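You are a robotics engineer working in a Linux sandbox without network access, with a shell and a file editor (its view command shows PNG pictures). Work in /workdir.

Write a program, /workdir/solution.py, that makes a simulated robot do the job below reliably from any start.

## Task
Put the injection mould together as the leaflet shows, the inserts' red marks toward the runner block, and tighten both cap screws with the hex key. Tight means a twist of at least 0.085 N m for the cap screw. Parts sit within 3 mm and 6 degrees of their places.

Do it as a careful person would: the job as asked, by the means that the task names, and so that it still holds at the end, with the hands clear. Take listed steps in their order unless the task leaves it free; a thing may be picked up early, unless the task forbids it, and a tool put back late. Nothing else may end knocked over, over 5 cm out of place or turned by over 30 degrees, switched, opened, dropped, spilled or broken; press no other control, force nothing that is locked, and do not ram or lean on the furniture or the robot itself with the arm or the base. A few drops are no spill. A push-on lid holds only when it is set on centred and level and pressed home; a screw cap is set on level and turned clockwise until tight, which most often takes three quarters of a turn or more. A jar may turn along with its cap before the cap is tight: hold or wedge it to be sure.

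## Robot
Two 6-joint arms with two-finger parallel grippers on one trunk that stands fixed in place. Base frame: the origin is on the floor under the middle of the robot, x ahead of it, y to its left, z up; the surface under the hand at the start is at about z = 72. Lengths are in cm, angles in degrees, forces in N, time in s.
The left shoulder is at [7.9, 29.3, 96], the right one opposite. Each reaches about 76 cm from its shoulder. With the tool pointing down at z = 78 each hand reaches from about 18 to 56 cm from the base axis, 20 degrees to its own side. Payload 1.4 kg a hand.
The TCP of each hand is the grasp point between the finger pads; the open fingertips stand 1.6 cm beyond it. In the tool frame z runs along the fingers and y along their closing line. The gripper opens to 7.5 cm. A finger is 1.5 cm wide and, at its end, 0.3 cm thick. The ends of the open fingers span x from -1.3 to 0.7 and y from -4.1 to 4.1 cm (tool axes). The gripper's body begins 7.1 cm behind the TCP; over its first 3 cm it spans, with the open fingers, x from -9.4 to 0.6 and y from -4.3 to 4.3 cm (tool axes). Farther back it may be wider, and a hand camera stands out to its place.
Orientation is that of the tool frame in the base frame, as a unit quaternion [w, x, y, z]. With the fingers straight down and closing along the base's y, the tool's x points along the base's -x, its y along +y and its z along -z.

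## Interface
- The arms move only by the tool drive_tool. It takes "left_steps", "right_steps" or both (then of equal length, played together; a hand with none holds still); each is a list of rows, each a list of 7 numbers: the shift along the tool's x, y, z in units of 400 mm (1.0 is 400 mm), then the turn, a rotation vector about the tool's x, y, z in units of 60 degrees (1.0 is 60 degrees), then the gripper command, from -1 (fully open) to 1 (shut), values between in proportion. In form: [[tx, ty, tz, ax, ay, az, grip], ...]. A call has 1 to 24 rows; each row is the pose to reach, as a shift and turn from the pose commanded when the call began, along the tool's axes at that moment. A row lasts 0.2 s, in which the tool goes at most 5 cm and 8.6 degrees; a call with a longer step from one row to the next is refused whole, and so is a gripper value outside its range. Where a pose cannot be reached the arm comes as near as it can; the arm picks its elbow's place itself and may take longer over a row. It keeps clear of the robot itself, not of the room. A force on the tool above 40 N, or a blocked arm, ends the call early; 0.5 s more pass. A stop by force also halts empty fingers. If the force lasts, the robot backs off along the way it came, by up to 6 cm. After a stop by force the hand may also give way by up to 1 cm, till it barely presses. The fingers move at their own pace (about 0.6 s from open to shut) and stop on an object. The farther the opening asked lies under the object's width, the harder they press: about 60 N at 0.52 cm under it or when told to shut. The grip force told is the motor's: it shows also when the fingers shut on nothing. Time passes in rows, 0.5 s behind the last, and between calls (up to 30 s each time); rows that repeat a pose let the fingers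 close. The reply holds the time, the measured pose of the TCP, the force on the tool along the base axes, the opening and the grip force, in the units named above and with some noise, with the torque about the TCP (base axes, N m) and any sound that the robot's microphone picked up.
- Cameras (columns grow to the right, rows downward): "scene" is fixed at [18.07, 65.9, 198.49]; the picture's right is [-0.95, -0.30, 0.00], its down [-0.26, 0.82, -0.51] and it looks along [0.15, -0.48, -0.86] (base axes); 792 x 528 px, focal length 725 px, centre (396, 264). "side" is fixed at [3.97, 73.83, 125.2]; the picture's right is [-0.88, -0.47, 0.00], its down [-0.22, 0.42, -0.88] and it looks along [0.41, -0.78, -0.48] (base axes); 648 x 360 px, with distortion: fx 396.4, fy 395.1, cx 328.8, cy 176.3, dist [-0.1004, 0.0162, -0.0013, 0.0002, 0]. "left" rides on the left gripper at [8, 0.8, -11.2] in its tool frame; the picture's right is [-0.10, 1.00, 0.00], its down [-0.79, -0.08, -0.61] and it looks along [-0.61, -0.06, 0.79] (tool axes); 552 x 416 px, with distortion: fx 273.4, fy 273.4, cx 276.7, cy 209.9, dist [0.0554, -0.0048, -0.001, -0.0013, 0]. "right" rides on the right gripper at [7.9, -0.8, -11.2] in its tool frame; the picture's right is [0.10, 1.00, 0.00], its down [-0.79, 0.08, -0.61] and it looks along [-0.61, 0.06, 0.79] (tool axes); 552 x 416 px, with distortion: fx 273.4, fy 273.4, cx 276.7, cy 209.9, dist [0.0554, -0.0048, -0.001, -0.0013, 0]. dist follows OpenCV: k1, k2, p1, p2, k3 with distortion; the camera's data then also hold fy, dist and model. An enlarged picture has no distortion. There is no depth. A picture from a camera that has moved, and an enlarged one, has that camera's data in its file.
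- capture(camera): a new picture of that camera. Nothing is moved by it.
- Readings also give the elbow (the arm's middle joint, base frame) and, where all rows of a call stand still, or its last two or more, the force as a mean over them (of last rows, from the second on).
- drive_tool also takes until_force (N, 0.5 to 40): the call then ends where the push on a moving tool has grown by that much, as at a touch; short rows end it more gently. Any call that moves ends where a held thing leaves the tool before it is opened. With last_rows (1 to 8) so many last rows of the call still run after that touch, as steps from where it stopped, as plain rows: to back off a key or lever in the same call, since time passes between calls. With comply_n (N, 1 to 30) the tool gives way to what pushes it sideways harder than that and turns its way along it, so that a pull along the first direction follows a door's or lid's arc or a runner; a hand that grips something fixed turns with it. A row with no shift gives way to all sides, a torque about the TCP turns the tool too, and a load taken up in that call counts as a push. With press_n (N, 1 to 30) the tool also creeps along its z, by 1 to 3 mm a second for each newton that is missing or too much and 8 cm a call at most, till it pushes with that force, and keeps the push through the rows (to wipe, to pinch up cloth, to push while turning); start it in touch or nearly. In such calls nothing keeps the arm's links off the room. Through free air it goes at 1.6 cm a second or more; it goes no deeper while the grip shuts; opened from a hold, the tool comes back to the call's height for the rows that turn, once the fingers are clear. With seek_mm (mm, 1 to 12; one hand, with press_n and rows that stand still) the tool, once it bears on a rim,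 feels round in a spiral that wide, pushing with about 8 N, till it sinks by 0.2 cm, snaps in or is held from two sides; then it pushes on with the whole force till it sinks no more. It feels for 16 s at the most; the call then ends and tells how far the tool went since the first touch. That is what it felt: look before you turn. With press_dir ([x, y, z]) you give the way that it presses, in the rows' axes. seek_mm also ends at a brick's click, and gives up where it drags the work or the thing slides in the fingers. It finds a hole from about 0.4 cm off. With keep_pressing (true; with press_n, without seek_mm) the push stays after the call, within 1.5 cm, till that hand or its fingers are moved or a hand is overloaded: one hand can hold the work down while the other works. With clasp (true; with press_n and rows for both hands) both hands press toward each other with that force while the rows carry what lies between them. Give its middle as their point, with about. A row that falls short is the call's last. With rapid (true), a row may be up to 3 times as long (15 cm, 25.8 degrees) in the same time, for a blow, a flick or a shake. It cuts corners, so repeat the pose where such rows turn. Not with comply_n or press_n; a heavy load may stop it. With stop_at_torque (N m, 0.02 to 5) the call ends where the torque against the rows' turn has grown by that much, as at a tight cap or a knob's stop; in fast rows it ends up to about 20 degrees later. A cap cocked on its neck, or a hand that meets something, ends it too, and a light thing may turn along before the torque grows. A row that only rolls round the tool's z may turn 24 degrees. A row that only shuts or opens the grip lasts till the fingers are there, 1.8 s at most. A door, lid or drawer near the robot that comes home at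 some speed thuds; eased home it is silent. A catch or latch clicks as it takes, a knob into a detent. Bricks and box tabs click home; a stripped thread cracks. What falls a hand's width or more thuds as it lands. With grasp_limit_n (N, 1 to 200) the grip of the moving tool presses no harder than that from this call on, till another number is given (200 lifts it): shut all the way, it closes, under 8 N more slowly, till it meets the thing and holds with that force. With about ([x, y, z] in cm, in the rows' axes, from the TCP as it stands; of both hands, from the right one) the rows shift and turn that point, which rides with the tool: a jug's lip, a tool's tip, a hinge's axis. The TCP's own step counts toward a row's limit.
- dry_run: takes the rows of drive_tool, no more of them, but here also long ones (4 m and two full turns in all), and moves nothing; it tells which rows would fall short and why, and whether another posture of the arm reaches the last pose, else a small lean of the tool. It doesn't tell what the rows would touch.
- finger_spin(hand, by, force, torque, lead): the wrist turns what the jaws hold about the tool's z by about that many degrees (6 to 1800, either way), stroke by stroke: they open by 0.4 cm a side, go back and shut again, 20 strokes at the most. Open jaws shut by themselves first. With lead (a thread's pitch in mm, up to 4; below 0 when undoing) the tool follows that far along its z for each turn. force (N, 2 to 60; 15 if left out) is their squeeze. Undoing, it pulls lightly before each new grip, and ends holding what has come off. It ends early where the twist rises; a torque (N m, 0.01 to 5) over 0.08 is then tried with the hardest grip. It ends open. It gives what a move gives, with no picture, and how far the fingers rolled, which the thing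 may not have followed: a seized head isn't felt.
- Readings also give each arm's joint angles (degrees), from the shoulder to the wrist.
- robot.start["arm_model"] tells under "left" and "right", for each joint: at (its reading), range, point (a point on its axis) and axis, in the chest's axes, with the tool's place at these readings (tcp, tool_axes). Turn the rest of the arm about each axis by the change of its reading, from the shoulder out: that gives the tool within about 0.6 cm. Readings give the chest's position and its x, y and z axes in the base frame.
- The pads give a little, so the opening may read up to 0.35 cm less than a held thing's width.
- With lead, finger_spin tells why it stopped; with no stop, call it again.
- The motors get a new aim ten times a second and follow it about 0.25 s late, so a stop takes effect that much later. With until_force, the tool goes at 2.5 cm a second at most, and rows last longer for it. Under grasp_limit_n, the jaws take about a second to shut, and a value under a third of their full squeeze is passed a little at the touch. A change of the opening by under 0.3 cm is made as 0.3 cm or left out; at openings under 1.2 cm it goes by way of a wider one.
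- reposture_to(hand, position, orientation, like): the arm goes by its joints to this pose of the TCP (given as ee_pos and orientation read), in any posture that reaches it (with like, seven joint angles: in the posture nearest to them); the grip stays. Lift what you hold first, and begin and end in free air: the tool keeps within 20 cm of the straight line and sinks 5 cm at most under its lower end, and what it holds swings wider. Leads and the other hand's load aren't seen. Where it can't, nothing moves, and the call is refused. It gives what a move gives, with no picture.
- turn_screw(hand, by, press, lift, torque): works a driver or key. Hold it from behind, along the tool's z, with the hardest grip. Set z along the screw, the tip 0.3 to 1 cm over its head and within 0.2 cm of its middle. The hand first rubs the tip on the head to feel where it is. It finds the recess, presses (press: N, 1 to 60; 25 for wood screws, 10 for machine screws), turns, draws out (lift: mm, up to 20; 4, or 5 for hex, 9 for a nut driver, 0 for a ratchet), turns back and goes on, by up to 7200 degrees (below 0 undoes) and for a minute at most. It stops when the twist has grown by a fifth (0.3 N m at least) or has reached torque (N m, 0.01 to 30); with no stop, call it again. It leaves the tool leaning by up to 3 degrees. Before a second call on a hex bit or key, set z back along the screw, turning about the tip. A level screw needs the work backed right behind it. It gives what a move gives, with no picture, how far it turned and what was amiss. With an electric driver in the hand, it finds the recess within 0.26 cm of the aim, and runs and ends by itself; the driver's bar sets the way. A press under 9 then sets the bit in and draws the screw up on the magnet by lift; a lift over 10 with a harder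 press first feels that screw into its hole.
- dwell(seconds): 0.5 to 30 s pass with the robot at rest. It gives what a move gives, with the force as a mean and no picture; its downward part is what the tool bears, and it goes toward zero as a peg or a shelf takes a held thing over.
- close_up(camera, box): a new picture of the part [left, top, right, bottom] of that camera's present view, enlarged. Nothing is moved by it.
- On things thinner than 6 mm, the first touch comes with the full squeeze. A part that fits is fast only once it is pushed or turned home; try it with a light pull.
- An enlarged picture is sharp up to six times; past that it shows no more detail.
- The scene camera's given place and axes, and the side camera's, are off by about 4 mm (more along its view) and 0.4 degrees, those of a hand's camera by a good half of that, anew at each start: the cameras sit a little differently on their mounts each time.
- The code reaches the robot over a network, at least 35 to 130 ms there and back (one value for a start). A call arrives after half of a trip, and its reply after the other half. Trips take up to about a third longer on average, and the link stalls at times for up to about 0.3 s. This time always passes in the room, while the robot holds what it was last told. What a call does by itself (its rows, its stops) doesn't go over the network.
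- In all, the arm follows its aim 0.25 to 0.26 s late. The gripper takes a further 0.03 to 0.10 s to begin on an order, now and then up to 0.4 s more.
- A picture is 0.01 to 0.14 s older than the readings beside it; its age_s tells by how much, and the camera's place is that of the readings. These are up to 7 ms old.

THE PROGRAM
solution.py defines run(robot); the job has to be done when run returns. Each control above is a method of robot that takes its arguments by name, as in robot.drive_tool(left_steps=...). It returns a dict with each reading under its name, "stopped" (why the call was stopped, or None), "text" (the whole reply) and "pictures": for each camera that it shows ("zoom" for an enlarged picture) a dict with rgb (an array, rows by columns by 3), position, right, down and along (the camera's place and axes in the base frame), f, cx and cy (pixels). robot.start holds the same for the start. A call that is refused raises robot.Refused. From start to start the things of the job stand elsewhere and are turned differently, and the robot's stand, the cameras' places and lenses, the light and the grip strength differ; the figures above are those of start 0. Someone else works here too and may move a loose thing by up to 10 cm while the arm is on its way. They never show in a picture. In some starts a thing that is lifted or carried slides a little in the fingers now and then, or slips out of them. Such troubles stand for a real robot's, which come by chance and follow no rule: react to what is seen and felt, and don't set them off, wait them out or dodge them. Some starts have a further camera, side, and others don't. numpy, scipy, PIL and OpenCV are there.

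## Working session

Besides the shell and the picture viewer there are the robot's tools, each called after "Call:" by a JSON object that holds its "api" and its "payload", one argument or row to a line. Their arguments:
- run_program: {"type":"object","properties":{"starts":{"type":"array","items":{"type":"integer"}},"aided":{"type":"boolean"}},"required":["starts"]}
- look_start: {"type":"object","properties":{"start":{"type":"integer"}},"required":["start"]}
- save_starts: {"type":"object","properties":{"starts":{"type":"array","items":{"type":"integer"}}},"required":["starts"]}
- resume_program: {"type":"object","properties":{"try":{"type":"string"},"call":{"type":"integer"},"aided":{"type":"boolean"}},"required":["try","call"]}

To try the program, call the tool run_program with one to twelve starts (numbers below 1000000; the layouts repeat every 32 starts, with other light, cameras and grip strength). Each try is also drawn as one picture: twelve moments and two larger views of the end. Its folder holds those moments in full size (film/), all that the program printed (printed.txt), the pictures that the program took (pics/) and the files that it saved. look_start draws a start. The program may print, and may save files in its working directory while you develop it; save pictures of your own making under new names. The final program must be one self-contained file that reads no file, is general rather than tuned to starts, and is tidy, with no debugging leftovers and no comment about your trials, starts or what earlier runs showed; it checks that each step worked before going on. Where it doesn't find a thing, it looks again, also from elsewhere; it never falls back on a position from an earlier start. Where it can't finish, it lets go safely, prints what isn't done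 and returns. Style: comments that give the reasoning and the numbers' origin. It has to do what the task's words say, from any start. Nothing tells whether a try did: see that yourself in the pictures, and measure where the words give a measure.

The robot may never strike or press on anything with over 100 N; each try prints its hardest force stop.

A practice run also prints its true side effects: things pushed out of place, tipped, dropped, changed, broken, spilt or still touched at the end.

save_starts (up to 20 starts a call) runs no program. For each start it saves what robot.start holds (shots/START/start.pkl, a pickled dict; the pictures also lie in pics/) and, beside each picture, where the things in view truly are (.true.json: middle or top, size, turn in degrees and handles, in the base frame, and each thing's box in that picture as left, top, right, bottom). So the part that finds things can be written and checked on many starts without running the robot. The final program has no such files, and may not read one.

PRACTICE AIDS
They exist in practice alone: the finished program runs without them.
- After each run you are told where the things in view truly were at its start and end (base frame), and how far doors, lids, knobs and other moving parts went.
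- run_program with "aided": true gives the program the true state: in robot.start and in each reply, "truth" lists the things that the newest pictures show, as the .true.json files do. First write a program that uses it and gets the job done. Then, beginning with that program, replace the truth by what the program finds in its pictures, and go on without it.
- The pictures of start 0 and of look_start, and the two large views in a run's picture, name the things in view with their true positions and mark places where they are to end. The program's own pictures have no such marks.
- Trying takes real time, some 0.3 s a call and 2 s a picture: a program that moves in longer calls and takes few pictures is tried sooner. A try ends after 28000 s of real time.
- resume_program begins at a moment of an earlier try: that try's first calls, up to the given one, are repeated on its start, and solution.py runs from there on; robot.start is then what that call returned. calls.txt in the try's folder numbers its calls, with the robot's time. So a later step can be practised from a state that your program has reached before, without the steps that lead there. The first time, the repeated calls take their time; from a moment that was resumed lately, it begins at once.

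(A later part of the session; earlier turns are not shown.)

```bash
cd /workdir; head -48 runs/037_start0/log.txt | cut -c1-200; ls runs; grep -vE "^    (follow|jerk)|^  (look|track)" runs/031_start0/log.txt | head -70 | cut -c1-200
```

```text
    TEXT 1631 right joints allow a turn about the tool's z of: [190.0, -50.0]
    follow 17 [-21.53  -3.28   7.37  -5.34   0.25 -98.84] err [-0.21  0.07  0.45 -0.54  0.27  0.44] tip [-0.07 -0.09 -0.2 ]
    TEXT 1634 taken
  look #1 right t=2118.1 ok=True 456/550 [ 0.15 -0.13  0.1   0.04 -0.4   0.57]
    TEXT 1635 6.01 times; it has an f, cx and cy of its own
  track #2 cap screw True 1.00/48 [-0.05 -0.08 -0.05  0.06 -0.06 -0.  ]
FLATS [-0.05 -6.97  2.3 ] -23.421524661964288 [([39.5, -7.5, 76.9], -87.0, 0), ([39.4, -21.5, 76.9], -24.0, 0)]
    follow 2 [ 0.13  1.86 -0.57 -0.98  0.02  0.22] err [-0.19 -0.13  0.18 -0.13  0.05  0.48] tip [-0.02 -0.13  0.01]
    TEXT 1637 3.44 times; it has an f, cx and cy of its own
  look  right t=2119.8 ok=True 329/339 [-0.01 -0.04 -0.17  0.03  0.15 -0.48]
    follow 3 [ 0.26  1.72  1.09 -2.88 -0.13 -1.03] err [-0.22 -0.15  0.28  0.06  0.14  0.73] tip [-0.17 -0.17  0.01]
    TEXT 1639 3.22 times; it has an f, cx and cy of its own
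  look  right t=2121.5 ok=True 316/328 [-0.03 -0.   -0.   -0.04  0.04 -0.01]
    follow 16 [ 9.1   1.01 -1.83  0.76 -0.46 70.48] err [-0.11 -0.38  0.42 -1.08 -0.04 -1.38] tip [0.21 0.09 0.02]
    follow 4 [-0.03 -2.83 -1.96  4.79  0.    0.03] err [-0.03 -0.08  0.45 -0.6  -0.08 -0.04] tip [-0.   -0.04 -0.13]
    follow 19 [ 11.35  11.14 -19.14   9.23   0.43 -75.09] err [-0.09 -0.53  0.77 -0.21  0.15  0.19] tip [-0.19 -0.15  0.07]
  look #3 right t=2135.2 ok=True 500/586 [ 0.06 -0.12  0.07  0.05 -0.06  0.28]
  track #4 cap screw True 0.85/47 [-0.05 -0.16 -0.02  0.13 -0.07 -0.  ]
FLATS [-0.03  7.02  2.3 ] -27.568158844037757 [([39.5, -7.5, 76.9], -87.0, 0), ([39.4, -21.5, 76.9], -22.0, 0)]
    follow 3 [ 0.15  1.84 -0.33 -1.54 -0.07  0.03] err [-0.08 -0.56  0.31 -0.45  0.06 -0.03] tip [0.15 0.05 0.24]
    TEXT 1649 3.47 times; it has an f, cx and cy of its own
  look  right t=2137.1 ok=True 369/451 [ 0.09 -0.01 -0.06 -0.34  0.15 -0.42]
    follow 3 [ 0.14  2.08  0.32 -1.56 -0.4  -0.45] err [-0.12 -0.75  1.29 -0.45  0.11  0.25] tip [-0.31 -0.26  0.04]
    TEXT 1651 3.25 times; it has an f, cx and cy of its own
  look  right t=2138.8 ok=True 293/404 [-0.01  0.06  0.06 -0.05  0.02 -0.02]
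    jerk [-0.69  0.   -0.  ] -> [ 0.02 -0.02 -0.01 -0.09  0.01 -0.  ]
  look  right t=2139.9 ok=True 317/403 [ 0.02 -0.04  0.   -0.15  0.11 -0.08]
    jerk [-0.68  0.   -0.  ] -> [-0.03 -0.04  0.08 -0.1  -0.01  0.  ]
    TEXT 1655 3.27 times; it has an f, cx and cy of its own
  look  right t=2141.0 ok=True 310/397 [ 0.01  0.02 -0.01 -0.05  0.04 -0.04]
    jerk [-0.66  0.   -0.  ] -> [ 0.03  0.01  0.   -0.2   0.01 -0.  ]
  look  right t=2142.2 ok=True 319/400 [-0.03 -0.01 -0.02 -0.08 -0.    0.  ]
    follow 16 [ 7.91  1.86 -3.59  1.39 -0.47 71.81] err [-0.29 -0.53  0.84 -0.77 -0.22 -0.62] tip [ 0.08 -0.22  0.03]
    follow 4 [-0.04 -2.24 -2.13  4.37  0.    0.04] err [-0.02  0.17  0.22 -0.29 -0.02 -0.03] tip [-0.02 -0.04 -0.2 ]
CHECKPOINT loose call 1662
    follow 14 [-22.11 -10.63  18.15  -6.58   0.22 -26.96] err [-0.14  0.07  0.18  0.44  0.    0.45] tip [-0.26 -0.2  -0.06]
  look #5 right t=2155.4 ok=True 455/544 [-0.13  0.23  0.13  0.44 -0.4   0.39]
    TEXT 1665 6.02 times; it has an f, cx and cy of its own
  track #6 cap screw True 0.93/46 [-0.01 -0.12 -0.11  0.1  -0.05  0.  ]
FLATS [-0.05 -6.97  2.32] -20.69364796095827 [([39.5, -7.5, 76.9], -15.0, 0), ([39.4, -21.5, 76.9], -22.0, 0), ([40.3, -43.5, 74.4], -90.0, 0)]
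> take hex key
    follow 24 [-58.26  14.84  -1.78   0.22  32.73 -38.1 ] err [-0.24  0.05  0.51  0.62 -0.32  0.8 ] tip [-0.56  0.18 -0.11]
  look #7 right t=2163.9 ok=True 282/283 [-0.22 -0.12 -0.11  0.19 -0.07  0.44]
    TEXT 1670 2.35 times; it has an f, cx and cy of its own
  track #8 hex key True 0.97/175 [ 0.08 -0.01 -0.04  0.07 -0.15  0.01]
    follow 4 [ 0.64  3.02 -0.03 -4.54  0.7  -1.01] err [-0.29  0.23 -0.05  0.63  0.06  0.52] tip [-0.28  0.02 -0.02]
    TEXT 1672 2.08 times; it has an f, cx and cy of its own
  track #9 hex key True 0.96/166 [ 0.01  0.01  0.04  0.06  0.   -0.01]
003_start7
004_start7
005_start2
006_start20
006_start7
007_start20
007_start7
008_start7
009_start10
009_start20
010_start0
010_start10
011_start23
011_start6
012_start10
012_start23
012_start6
012_start7
013_start0
013_start10
013_start20
013_start23
013_start6
013_start7
014_start10
014_start20
014_start23
014_start6
014_start7
014_start9
015_start10
015_start23
015_start7
016_start10
016_start23
016_start7
017_start0
018_start0
019_start0
019_start15
020_start0
020_start15
021_start0
022_start0
023_start0
024_start0
025_start0
026_start0
027_start0
028_start0
029_start0
030_start0
031_start0
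032_start0
033_start0
034_start0
035_start0
036_start0
037_start0
> take cap screw
  grip before 0.1 2.79
  grip before 0.2 2.81
> fit_in
> watch
< watch [-0.03  6.5   7.17] [-2.71 -0.5 ] -45.1 [-2.3, -0.8, -0.1] t 1311.1
> line_up
> watch
< watch [0.05 7.17 6.03] [0.89 0.69] -45.2 [-2.9, 0.0, -0.4] t 1313.0
> watch
< watch [0.08 7.07 5.73] [0.83 0.54] -44.9 [3.9, 0.9, -1.2] t 1314.2
> watch
< watch [0.09 7.06 5.7 ] [0.77 0.28] -44.9 [3.5, 0.6, -0.3] t 1315.3
< line_up [0.09 7.06 5.7 ] [0.77 0.28] -44.9 [3.5, 0.6, -0.3] t 1315.3
> try_rim
< try_rim [-0.28  7.16  5.42] [1.74 1.77] -45.6 [0.9, 0.6, 6.6] t 1322.5
> watch
< watch [-0.01  6.96  5.53] [0.14 1.05] -46.0 [0.9, 0.6, 6.6] t 1322.5
> line_up
> back_off
< back_off [0.25 7.04 6.34] [0.44 0.14] -46.2 [7.5, 0.6, -2.3] t 1324.1
> watch
< watch [0.12 7.09 6.09] [1.63 0.91] -46.1 [7.5, 0.6, -2.3] t 1324.1
> watch
< watch [0.14 7.1  5.85] [2.11 1.06] -46.0 [2.7, 1.1, -1.0] t 1325.2
> watch
< watch [0.01 6.93 5.73] [1.32 1.47] -46.0 [2.9, 0.7, -0.8] t 1326.4
> watch
< watch [0.07 7.06 5.77] [1.93 1.19] -46.0 [3.9, 0.4, -0.9] t 1327.6
> watch
< watch [0.1  7.04 5.71] [2.01 1.02] -45.9 [3.4, 0.8, -0.7] t 1328.7
> back_off
< back_off [0.22 7.05 5.97] [2.1  0.64] -45.9 [6.6, 2.1, -1.9] t 1330.3
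> watch
< watch [0.21 7.01 5.91] [1.62 0.61] -46.0 [6.6, 2.1, -1.9] t 1330.3
< line_up [0.21 7.01 5.91] [1.62 0.61] -46.0 [6.6, 2.1, -1.9] t 1330.3
> try_rim
< try_rim [-0.17  6.76  3.96] [0.93 1.07] -45.8 [-0.5, 0.2, 0.8] t 1337.4
> watch
< watch [-0.07  6.75  4.07] [ 1.22 -0.09] -45.6 [-0.5, 0.2, 0.8] t 1337.4
> press_down
< press_down [0.12 6.98 2.97] [ 0.67 -0.22] -44.9 [-3.8, -0.7, 3.0] t 1341.0
> watch
< watch [0.17 6.81 2.79] [ 0.67 -1.45] -45.1 [-3.8, -0.7, 3.0] t 1341.0
> let_go
  grip before 60.2 0.84
CHECKPOINT 14 call 1070
  grip before 0.2 2.25
RECESS [-0.05 -6.97  2.8 ] -18.457434574567458 [([39.4, -14.6, 77.5], 90.0), ([39.4, -7.5, 77.3], -24.0), ([39.4, -21.5, 77.3], 42.0)] 1356.4
  grip before 0.1 1.93
  grip before 22.2 0.86
RECESS [-0.03  7.02  2.67] -25.370375238876914 [([39.4, -14.6, 77.5], 90.0), ([39.4, -7.5, 77.3], -24.0)] 1395.9
  grip before 0.1 1.97
  grip before 30.0 0.84
RECESS [-0.05 -6.97  2.67] 10.323790257495213 [([39.3, -14.5, 77.5], 90.0), ([39.4, -7.5, 77.3], 129.0), ([39.4, -21.5, 77.3], -170.0)] 1435.5
  grip before 0.0 1.95
  grip before 32.9 0.86
RECESS [-0.03  7.02  2.67] 9.438111663376102 [([39.3, -14.5, 77.5], 90.0), ([39.4, -7.5, 77.3], 129.0)] 1476.8
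  grip before 0.9 1.97
  grip before 28.0 0.88
RECESS [-0.05 -6.97  2.61] -11.654047587228183 [([39.3, -14.4, 77.5], 90.0), ([39.4, -7.5, 77.2], -83.0), ([39.4, -21.5, 77.2], -11.0)] 1521.3
  grip before 0.1 1.97
  grip before 8.2 0.92
RECESS [-0.03  7.02  2.61] -24.457503809024672 [([39.4, -14.5, 77.5], 89.0), ([39.4, -7.5, 77.2], -83.0)] 1558.9
  grip before 0.5 2.04
  grip before 9.2 0.88
RECESS [-0.05 -6.97  2.55] 17.43367641420267 [([39.4, -14.4, 77.5], 90.0), ([39.4, -7.5, 77.2], 72.0), ([39.4, -21.5, 77.2], 137.0)] 1598.3
  grip before 0.1 1.97
  grip before 9.3 0.9
RECESS [-0.03  7.02  2.55] 10.739355663777639 [([39.4, -14.5, 77.5], 89.0), ([39.4, -7.5, 77.2], 72.0)] 1639.7
```

```bash
cd /workdir && ls && wc -l src/*.py && cat solution.py && cat src/00_head.py src/10_geometry.py
```

```text
dev
p
pics
runs
shots
solution.py
src
start0
    12 src/00_head.py
   225 src/10_geometry.py
   152 src/20_shapes.py
   134 src/25_kinds.py
   226 src/30_vision.py
   265 src/40_arm.py
    90 src/45_room.py
    98 src/47_plan.py
   106 src/50_bench.py
   357 src/55_finding.py
   248 src/60_handling.py
   154 src/65_screws.py
   105 src/70_job.py
  2172 total
import sys; sys.path.insert(0,'/workdir/dev')
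import rec;from rec import *
rec.trace('take','lay_down','line_up','try_rim','press_down','recover','search','draw_key_out','seat');from rec import *
def tr(r): return [(t['centre'],t['yaw'],t['tilt']) for t in r.get('truth',[]) if t['name'] in('cap screw','hex key')]
kt,li=lib.key_thickness,lib.look_into
def kt2(b,a):
    w=kt(b,a);T=a.held.T;log('STEP',round(heading(T[:3,0]),1),T[:3,3],'open',a.opening,'w %.3f'%w,(a.aim-a.q)[3:],tr(b.robot.last));return w
def li2(b,a,s,t):
    f=li(b,a,s,t);log('FLATS',s.T[:3,3],f,tr(b.robot.last));return f
lib.key_thickness,lib.look_into=kt2,li2
def run(robot):
    b=restore(robot,'031_start0','16');out=''
    rec.limit(b,600)
    try:
        a=b.arms[1];screws=[p for p in b.parts if p.kind is SCREW];a.set_grip(2.0)
        for s in screws:
            st=finger_stroke(b,a,s);li2(b,a,s,st[30]);twirl(b,a,s,st[30:13:-1],200);s.T=raised(s.T,0.02)
        checkpoint(b,'loose')
        for s in screws: tighten(b,s);log('TIGHT');checkpoint(b,'tight')
    except Setback as e: out+=f' SETBACK {e}'
    except Exception: out+=crash()
    finally: finish();print(out,EVENTS)
"""Puts the injection mould together and tightens its two cap screws."""
import functools
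import itertools

import cv2
import numpy as np
from scipy.spatial import ConvexHull
from scipy.spatial.transform import Rotation


class Setback(Exception):
    """A step didn't work out; it can be tried again from what is then seen."""
# ---------------------------------------------------------------- geometry
# Lengths are in cm and angles in degrees. A pose is a 4 x 4 matrix; a twist
# is a shift and a rotation vector, six numbers.

RAD = np.pi / 180
X, Y, Z = np.eye(3)
DOWN = np.diag([-1.0, 1.0, -1.0])   # fingers down, camera toward the robot


def norm(v):
    return float(np.linalg.norm(v))


def unit(v):
    v = np.asarray(v, float)
    return v / (np.linalg.norm(v, axis=-1, keepdims=True) + 1e-12)


def rot(vector):
    return cv2.Rodrigues(np.asarray(vector, float) * RAD)[0]


def rotvec(R):
    skew = np.array([R[2, 1] - R[1, 2], R[0, 2] - R[2, 0], R[1, 0] - R[0, 1]]) / 2
    angle = np.arctan2(norm(skew), (np.trace(R) - 1) / 2)
    return unit(skew) * angle / RAD if angle < 3 else Rotation.from_matrix(R).as_rotvec() / RAD


def pose(R=None, p=(0, 0, 0)):
    T = np.eye(4)
    T[:3, 3] = p
    if R is not None:
        T[:3, :3] = R
    return T


def shift(*p):
    return pose(None, p if len(p) == 3 else p[0])


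def turn(vector):
    return pose(rot(vector))


def inv(T):
    return pose(T[:3, :3].T, -T[:3, :3].T @ T[:3, 3])


def at(T, points):
    return np.asarray(points, float) @ T[:3, :3].T + T[:3, 3]


def from_twist(v):
    return pose(rot(v[3:]), v[:3])


def twist(T):
    return np.r_[T[:3, 3], rotvec(T[:3, :3])]


def carried(covariance, T):
    """The covariance of a twist in one frame, in another frame in which that one lies at T."""
    A = np.kron(np.eye(2), T[:3, :3])
    A[:3, 3:] = np.cross(T[:3, 3], T[:3, :3].T).T * RAD
    return A @ covariance @ A.T


def spread(*sigmas):
    return np.diag(np.array(sigmas, float) ** 2)


def angle_between(a, b):
    return float(np.arctan2(norm(np.cross(a, b)), np.dot(a, b)) / RAD)


def swing(a, b):
    """The least rotation that takes direction a to direction b."""
    axis = np.cross(a, b)
    if norm(axis) < 1e-9:
        axis = np.cross(a, X if abs(a[0]) < 0.9 else Y)
    return rot(unit(axis) * angle_between(a, b))


def turn_about(point, R):
    return pose(R, point - R @ point)


def heading(v):
    return float(np.arctan2(v[1], v[0]) / RAD)


def wrap(angle, period=360):
    return (angle + period / 2) % period - period / 2


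def weights(*sigmas):
    return np.diag(1 / np.array(sigmas, float) ** 2)


def circle(radius, z=0.0, centre=(0, 0), n=12):
    a = np.arange(n) * 2 * np.pi / n
    return np.c_[centre[0] + radius * np.cos(a), centre[1] + radius * np.sin(a), np.full(n, z)]


class Solid:
    """A convex body, kept as its faces (outward normal, offset) and a ball that holds it."""

    def __init__(self, corners):
        self.corners = np.asarray(corners, float)
        self.faces = np.unique(ConvexHull(self.corners).equations.round(5), axis=0)
        self.centre = (self.corners.min(0) + self.corners.max(0)) / 2
        self.radius = np.linalg.norm(self.corners - self.centre, axis=1).max()

    def clearance(self, points):
        """Distance of each point from the body (too small off its edges), below 0 inside."""
        return (points @ self.faces[:, :3].T + self.faces[:, 3]).max(-1)

    def hides(self, points, eye, margin):
        a = points @ self.faces[:, :3].T + self.faces[:, 3] - margin
        b = self.faces[:, :3] @ eye + self.faces[:, 3] - margin
        t = a / np.where(np.abs(a - b) < 1e-9, 1e-9, a - b)
        enter = np.where((a > 0) & (b <= 0), t, 0).max(1)
        leave = np.where((a <= 0) & (b > 0), t, 1).min(1)
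        return (enter < leave) & ~((a > 0) & (b > 0)).any(1)


def box(x, y, z):
    return Solid(list(itertools.product(x, y, z)))


class Crowd:
    """Many solids at their poses, for measuring many points' distances from them at once."""

    def __init__(self, placed):
        faces = [solid.faces @ inv(T) for solid, T in placed]
        self.firsts = np.cumsum([0] + [len(f) for f in faces[:-1]])
        self.faces = np.concatenate(faces).astype(np.float32)

    def clearance(self, points):
        beyond = self.faces[:, :3] @ points.T.astype(np.float32) + self.faces[:, 3:]
        return np.maximum.reduceat(beyond, self.firsts).min(0)


class Shape:
    """What a camera can see of a thing: sample points along its edges, the sides
    of its round parts, and the solids that hide other things or are in a hand's way.

    An edge point has a tangent, an outward direction, and a shade: 1 where the
    inner side is known to be the darker, -1 the lighter, 0 where light decides.
    """

    def __init__(self, black=False):
        self.black = black     # such a thing shows only its outline against the background
        self.edges = np.zeros((0, 11))
        self.rods = []
        self.solids = []

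    def add(self, points, tangents, outward, shade, step):
        n = len(points)
        self.edges = np.r_[self.edges, np.c_[points, np.broadcast_to(tangents, (n, 3)),
                                             np.broadcast_to(outward, (n, 3)),
                                             np.full(n, shade), np.full(n, step)]]
        return self

    def line(self, a, b, outward, shade=0):
        a, b = np.asarray(a, float), np.asarray(b, float)
        n = max(2, int(norm(b - a) / 0.07))
        points = a + np.outer((np.arange(n) + 1) / (n + 1), b - a)
        return self.add(points, unit(b - a), outward, shade, norm(b - a) / n)

    def outline(self, corners, shade=0):
        corners = np.asarray(corners, float)
        for a, b in zip(corners, np.roll(corners, -1, 0)):
            away, along = (a + b) / 2 - corners.mean(0), unit(b - a)
            self.line(a, b, unit(away - along * (away @ along)), shade)
        return self

    def rectangle(self, x, y, z, shade=0):
        return self.outline([(x[0], y[0], z), (x[1], y[0], z), (x[1], y[1], z), (x[0], y[1], z)], shade)

    def rim(self, radius, z, centre=(0, 0), shade=1):
        """With a radius below 0, outward is toward the centre."""
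        n = int(np.clip(abs(radius) * 110, 24, 120))
        outward = circle(1.0, n=n)
        return self.add(circle(radius, z, centre, n), np.cross(Z, outward), outward, shade, 2 * np.pi * abs(radius) / n)

    def block(self, x, y, z, foot=True, solid=True, shade=0):
        self.rectangle(x, y, z[1], shade)
        if foot:
            self.rectangle(x, y, z[0])
        for a, b in itertools.product(x, y):
            self.line((a, b, z[0]), (a, b, z[1]), unit([a - np.mean(x), b - np.mean(y), 0]))
        if solid:
            self.solids.append(box(x, y, z))
        return self

    def rod(self, radius, a, b, shade=0, solid=True):
        a, b = np.asarray(a, float), np.asarray(b, float)
        self.rods.append((radius, a, b, shade))
        if solid:
            section = circle(radius) @ swing(Z, unit(b - a)).T
            self.solids.append(Solid(np.r_[section + a, section + b]))
        return self

    def seen_from(self, eye):
        """All edge points, with the outlines that the round parts show to this eye."""
        sides = Shape()
        for radius, a, b, shade in self.rods:
            axis = unit(b - a)
            toward = eye - a - axis * ((eye - a) @ axis)
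            c = radius / max(norm(toward), radius * 1.01)
            for side in (-1, 1):
                outward = c * unit(toward) + side * np.sqrt(1 - c * c) * np.cross(axis, unit(toward))
                sides.line(a + radius * outward, b + radius * outward, outward, shade)
        return np.r_[self.edges, sides.edges]


class Body:
    """A shape at a pose. It hides what lies behind it or within the margin of its outline."""

    def __init__(self, shape, T, margin=0.08):
        self.shape, self.T, self.margin = shape, T, margin
        self.seen = 0          # edge points that were in view in the last fit
        self.length = 0.0      # of the edges that they stand for
        self.match = 0.0       # the share of them that lay on an edge of the picture
```

```bash
cd /workdir && cat src/65_screws.py src/70_job.py
```

```text
# ---------------------------------------------------------------- running the screws down and tightening them

THREAD = 360 * (SCREW_START - SCREW_HOME) / 0.1       # degrees to go, at a pitch of 1 mm
LIGHT_GRIP = 9       # N; the pads then slip on a screw's head at about 0.035 N m, well under "tight"
KEY_PLAY = 5         # degrees either way, of the key in a recess


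def recess_angle(bench, view, screw):
    """The heading of the flats in a screw's recess, or None if they don't show. The recess's
    far walls and floor have edges in six directions, so the picture's slopes are averaged sixfold."""
    before = screw.T
    if not bench.track(view, screw, spread(0.08, 0.08, 0.2, 0.3, 0.3, 1)):
        return None
    top, screw.T = at(screw.T, SCREW_LENGTH * Z), before
    x, y = np.meshgrid(*[np.linspace(-0.4, 0.4, 65)] * 2)
    grid = np.dstack([x, y, 0 * x])
    grey = view.sample(view.project(top + grid.reshape(-1, 3)).reshape(65, 65, 2)).mean(2)
    slope = np.dstack(np.gradient(cv2.GaussianBlur(grey, (0, 0), 1.2))) @ (1j, 1)
    far = grid @ unit((top - view.T[:3, 3]) * (1, 1, 0)) > -0.05
    weight = np.abs(slope) ** 2 * far * (np.hypot(x, y) < 0.26)
    mean = (weight * np.exp(6j * np.angle(slope))).sum() / (weight.sum() + 1e-9)
    return np.angle(mean) / RAD / 6 if abs(mean) > 0.25 else None


def clockwise_turns(bench, arm, T, G, every=1):
    """The longest run of turns of the pose T about its z, 5 degrees apart and clockwise, in which
    the tool at G is within reach and the arm is clear of all. It begins at one of every so many."""
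    turns = np.array([T @ turn(angle * Z) for angle in range(240, -181, -5)])
    around, spare = Surroundings(bench, arm, alone=True), np.array([4, 4, 1.5, 4, 4, 4])
    free = [(np.abs(q - (LOWEST + HIGHEST) / 2) < (HIGHEST - LOWEST) / 2 - spare).all() and q[2] > 36
            and min(around.room(arm.joints(raised(tool, 2)), 1.0, load=False)) > 0.5
            for tool, q in zip(turns @ G, arm.joints(turns @ G))] + [False]
    return max((turns[k:free.index(False, k)] for k in range(0, len(turns), every)), key=len)


def odd_steps(most):
    """How many 5-degree steps make the longest odd multiple of 30 degrees that is no more than so many."""
    return int(most - 6) // 12 * 12 + 6


def finger_stroke(bench, arm, screw):
    """The tool's poses for one stroke, the fingertips just over the plate. A far screw needs a leaning hand.
    A stroke is an odd multiple of 30 degrees, so that the hexagon shows whether the screw has followed."""
    best = []
    for lean in (0, 15, 25, 35):
        G = Grasp(1.0, 0.18 + 0.3 * np.sin(lean * RAD), (0.3 if lean else 0.05, 0, 1.6), lean=-lean).G
        turns = clockwise_turns(bench, arm, shift(*screw.T[:2, 3], PLATE_TOP), G)
        count = odd_steps(len(turns) - 1) + 1
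        if count > len(best):
            best = turns[(len(turns) - count) // 2:][:count] @ G
    if len(best) == 0:
        raise Setback("a cap screw is out of reach")
    return best


def look_into(bench, arm, screw, tool):
    """Brings the hand over a screw, and tells the heading of its flats."""
    bench.go(arm, raised(tool, 2.5))
    bench.look(arm)
    return recess_angle(bench, arm.picture(screw.points()), screw)


def twirl(bench, arm, screw, stroke, force):
    """One stroke of the fingers on a screw's head. False if they didn't get hold of it."""
    def locate():
        bench.look(arm, at(screw.T, circle(0.5, SCREW_LENGTH)), 3.0)
    close_in(arm, lambda: raised(stroke[0], 1.3), locate, 0.25, 0.5)
    close_in(arm, lambda: stroke[0], locate, 0.3, 0.13)
    arm.set_grip(0, grasp_limit_n=force)
    arm.drive([arm.q] * 2)
    held = abs(arm.opening - 0.95) < 0.2
    if held:
        arm.follow(arm.joints(stroke[1:]))
    arm.set_grip(2.0, grasp_limit_n=200)
    rise(arm, 2.5)
    return held


def run_down(bench):
    """Turns both screws in with the fingertips, and leaves the last 35 to 95 degrees to the key. They stand beyond
    the inserts that carry the plate, so one that got far ahead would lever it up: the one behind is turned next."""
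    arm, screws = bench.arms[1], [p for p in bench.parts if p.kind is SCREW]
    strokes = {screw: finger_stroke(bench, arm, screw) for screw in screws}
    turned, hitches, last = dict.fromkeys(screws, 0), dict.fromkeys(screws, 0), dict.fromkeys(screws, (None, 0))
    arm.set_grip(2.0)
    while screws:
        screw = min(screws, key=turned.get)
        flats, (before, asked) = look_into(bench, arm, screw, strokes[screw][0]), last[screw]
        lost = 0 if None in (flats, before) else wrap(flats - before + asked, 60)
        stuck = abs(lost) > 20
        turned[screw] -= asked if stuck else lost
        hitches[screw] += stuck
        screw.T = shift(*screw.T[:2, 3], SCREW_START - turned[screw] / 3600)
        steps = odd_steps(min(len(strokes[screw]) - 1, (THREAD - 35 - turned[screw]) / 5))
        if steps < 0 or (stuck and turned[screw] > THREAD - 300):
            screws.remove(screw)
        elif hitches[screw] > 5:
            raise Setback("a cap screw doesn't run down")
        elif twirl(bench, arm, screw, strokes[screw][:steps + 1], LIGHT_GRIP + 3 * hitches[screw]):
            last[screw] = flats, 5 * steps
            turned[screw] += 5 * steps
        else:
            last[screw] = None, 0
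            hitches[screw] += 1


def key_thickness(bench, arm):
    """How much thicker than its shape the held key looks. The camera looks between the jaws,
    so this grows by 0.04 cm as the hexagon rolls onto its corners there."""
    view = arm.picture(at(arm.tool() @ arm.grasp, [0 * Z, 3.5 * Z]), 0.3)
    if not bench.measure_grasp(arm, view):
        raise Setback("the hex key isn't held as it should be")
    return 2 * view.outlines[0].swell / view.scale(arm.held.T[:3, 3])


def draw_key_out(arm, head):
    """A key that is wound up binds in the recess. It is turned back by its play, no more, and shaken out."""
    for back in (KEY_PLAY, 1.5, 1.0):
        slide(arm, turn_about(head, rot(back * Z)) @ arm.tool())
        path = arm.line(raised(arm.tool(), 1.3), 0.12)
        aims = path + np.sign(path[-1] - arm.q) * arm.friction() * (0, 1, 1, 0, 0, 0)
        arm.drive([*shaken(arm, aims, np.full(len(aims), 0.1)), aims[-1]])
        if (arm.tool() @ arm.grasp)[2, 3] > head[2] + 0.2:
            return rise(arm, 1.5)
    raise Setback("the hex key is stuck in a screw")


def work_key(bench, arm, screw, flats):
    """Turns a screw in with the held key, stroke by stroke, till the key rolls in the jaws. The arm can't feel
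    so small a twist, but the hardest grip gives way at about 0.2 N m, over twice "tight", and that shows.
    Returns the heading that the screw's flats would have if the key had not rolled."""
    head, thin = at(screw.T, SCREW_LENGTH * Z), None
    for _ in range(8):
        floor = pose(rot(wrap(flats - 30, 60) * Z), head - RECESS_DEPTH * Z)
        turns = clockwise_turns(bench, arm, floor, inv(arm.grasp), 12)
        if len(turns) < 5:
            raise Setback("a cap screw is out of the key's reach")
        bench.go(arm, raised(turns[0], 2) @ inv(arm.grasp))
        bench.look(arm)
        seat(bench, arm, turns[0], [RECESS_DEPTH])
        if norm(arm.held.T[:2, 3] - head[:2]) > 0.45:
            raise Setback("the hex key has missed the screw")
        thin, rolled = key_thickness(bench, arm) if thin is None else thin, 0
        pressed = raised(arm.tool(), -0.6)       # by about 2.5 N
        for step in range(1, len(turns)):
            arm.follow([arm.joints(turn_about(head, rot(-5 * step * Z)) @ pressed)])
            rolled = rolled + 1 if abs(key_thickness(bench, arm) - thin) > 0.022 else 0
            if rolled == 2:
                break
        flats = heading(arm.held.T[:3, 0]) + 30 + KEY_PLAY
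        draw_key_out(arm, head)
        if rolled:
            return flats
    raise Setback("a cap screw doesn't get tight")
# ---------------------------------------------------------------- the job

# The leaflet's steps: the kind of part, its place, and the heights over that at which it can catch on the way in.
STEPS = ([(BRASS, shift(0, 0, 0.5), [1.1]), (RUNNER, pose(rot(90 * Z), (0, 0, POCKET_FLOOR)), [2.3, 1.2])]
         + [(INSERT, pose(rot(90 * side * Z), (0, 3.6 * side, POCKET_FLOOR)), [1.2]) for side in (-1, 1)]
         + [(CORE, shift(*hole, 2.6), [1.2]) for hole in CORE_HOLES]
         + [(PILLAR, shift(*hole, 0.6), [2.2]) for hole in PILLAR_HOLES]
         + [(PLATE, shift(0, 0, INSERT_TOP), [2.2])]
         + [(SCREW, shift(*hole, SCREW_START + SCREW.drop), [PLATE_TOP - SCREW_START - SCREW.drop]) for hole in SCREW_HOLES]
         + [(BUSH, shift(0, 0, INSERT_TOP), [1.4]), (RING, shift(0, 0, PLATE_TOP), [1.4])])


def get_ready(bench):
    """Finds the station, measures each hand's camera against the plain mat, and looks the table over."""
    find_station(bench)
    for arm in bench.arms[::-1]:
        for count in range(4):
            if look_toward(bench, np.array([-6.0, 15 * arm.side, 0]), 2.5 * count, [arm]):
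                measured = bench.measure_mount(arm)
                if bench.look(arm).located and measured:
                    break
    search(bench, lambda: not bench.missing(), np.zeros(3))


def recover(bench, part, move):
    """After a setback: frees the hand, and finds out anew where the part is."""
    arm = move.arm
    if arm.held is not None:
        try:
            rise(arm)
            return put_aside(bench, move)
        except Setback as setback:
            print(setback)
    if arm.held is not None:
        arm.follow(arm.line(raised(arm.tool(), -15), 0.6), until_force=8)
        arm.held = None
    arm.set_grip(max(move.opening))
    if min(Surroundings(bench, arm, ignore=part).room(arm.q, arm.opening)) < 2.5:
        rise(arm)
    near, part.T, part.lost = part.middle() * (1, 1, 0), None, True
    detect(bench, arm, bench.look(arm), 0.76)
    search(bench, lambda: all(p.kind is not part.kind for p in bench.missing()), near)


def bring(bench, kind, goal, finish):
    """Carries a part of this kind to the goal, by way of the mat if it needs
    another hand or grasp. finish(move) sets it down there."""
    def loose():
        return [p for p in bench.lying_about() if p.kind is kind and not p.fitted]
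    shunned = []
    for _ in range(12):
        if not loose() and not search(bench, loose, goal[:3, 3]):
            raise Setback(f"no {kind.name} is to be found")
        plans = [(moves, p) for p in loose() for moves in [plan_moves(bench, p, goal, shunned)] if moves]
        if not plans:
            raise Setback(f"the {kind.name} is out of reach")
        (move, *_), part = min(plans, key=lambda plan: len(plan[0]))
        try:
            take(bench, part, move)
            if move.last:
                return finish(move)
            lay_down(bench, move)
            shunned = []
        except Setback as setback:
            print(setback)
            shunned.append((move.arm, move.grasp))
            recover(bench, part, move)
    raise Setback(f"the {kind.name} couldn't be brought to its place")


def assemble(bench, kind, goal, rims):
    bring(bench, kind, goal, lambda move: fit_in(bench, move, rims))


def key_on_rests(bench):
    """Sees to it that the key lies on its rests, and returns its pose there."""
    key = bench.parts[-1]
    if key.T is None:
        search(bench, lambda: key.T is not None, KEY_HOME[:3, 3])
    if key.T is None or (np.abs(twist(inv(KEY_HOME) @ key.T)) > (0.9, 0.5, 1.0, 8, 10, 12)).any():
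        bring(bench, KEY, KEY_HOME, lambda move: lay_down(bench, move))
    return KEY_HOME @ from_twist(twist(inv(KEY_HOME) @ key.T) * (1, 0, 1, 0, 1, 0))


def tighten(bench, screw):
    """Tightens a screw with the key. Having rolled in the jaws, the key has to be taken anew from its rests
    for more work. The screw is tight once its flats show that it has stayed behind the turning hand."""
    arm, key, unrolled = bench.arms[1], bench.parts[-1], None
    stroke = finger_stroke(bench, arm, screw)
    for count in range(7):
        move = Move(arm, WORKING_GRASP, key_on_rests(bench), KEY_HOME, (1.9, 1.9), True)
        flats = look_into(bench, arm, screw, stroke[(len(stroke) // 2 + 7 * count) % len(stroke)])
        if flats is None:
            continue
        if unrolled is not None and 7 < (flats - unrolled) % 60 < 45:
            return
        try:
            unrolled = None
            take(bench, key, move)
            unrolled = work_key(bench, arm, screw, flats)
            lay_down(bench, move)
        except Setback as setback:
            print(setback)
            recover(bench, key, move)
    raise Setback("a cap screw couldn't be tightened")
```

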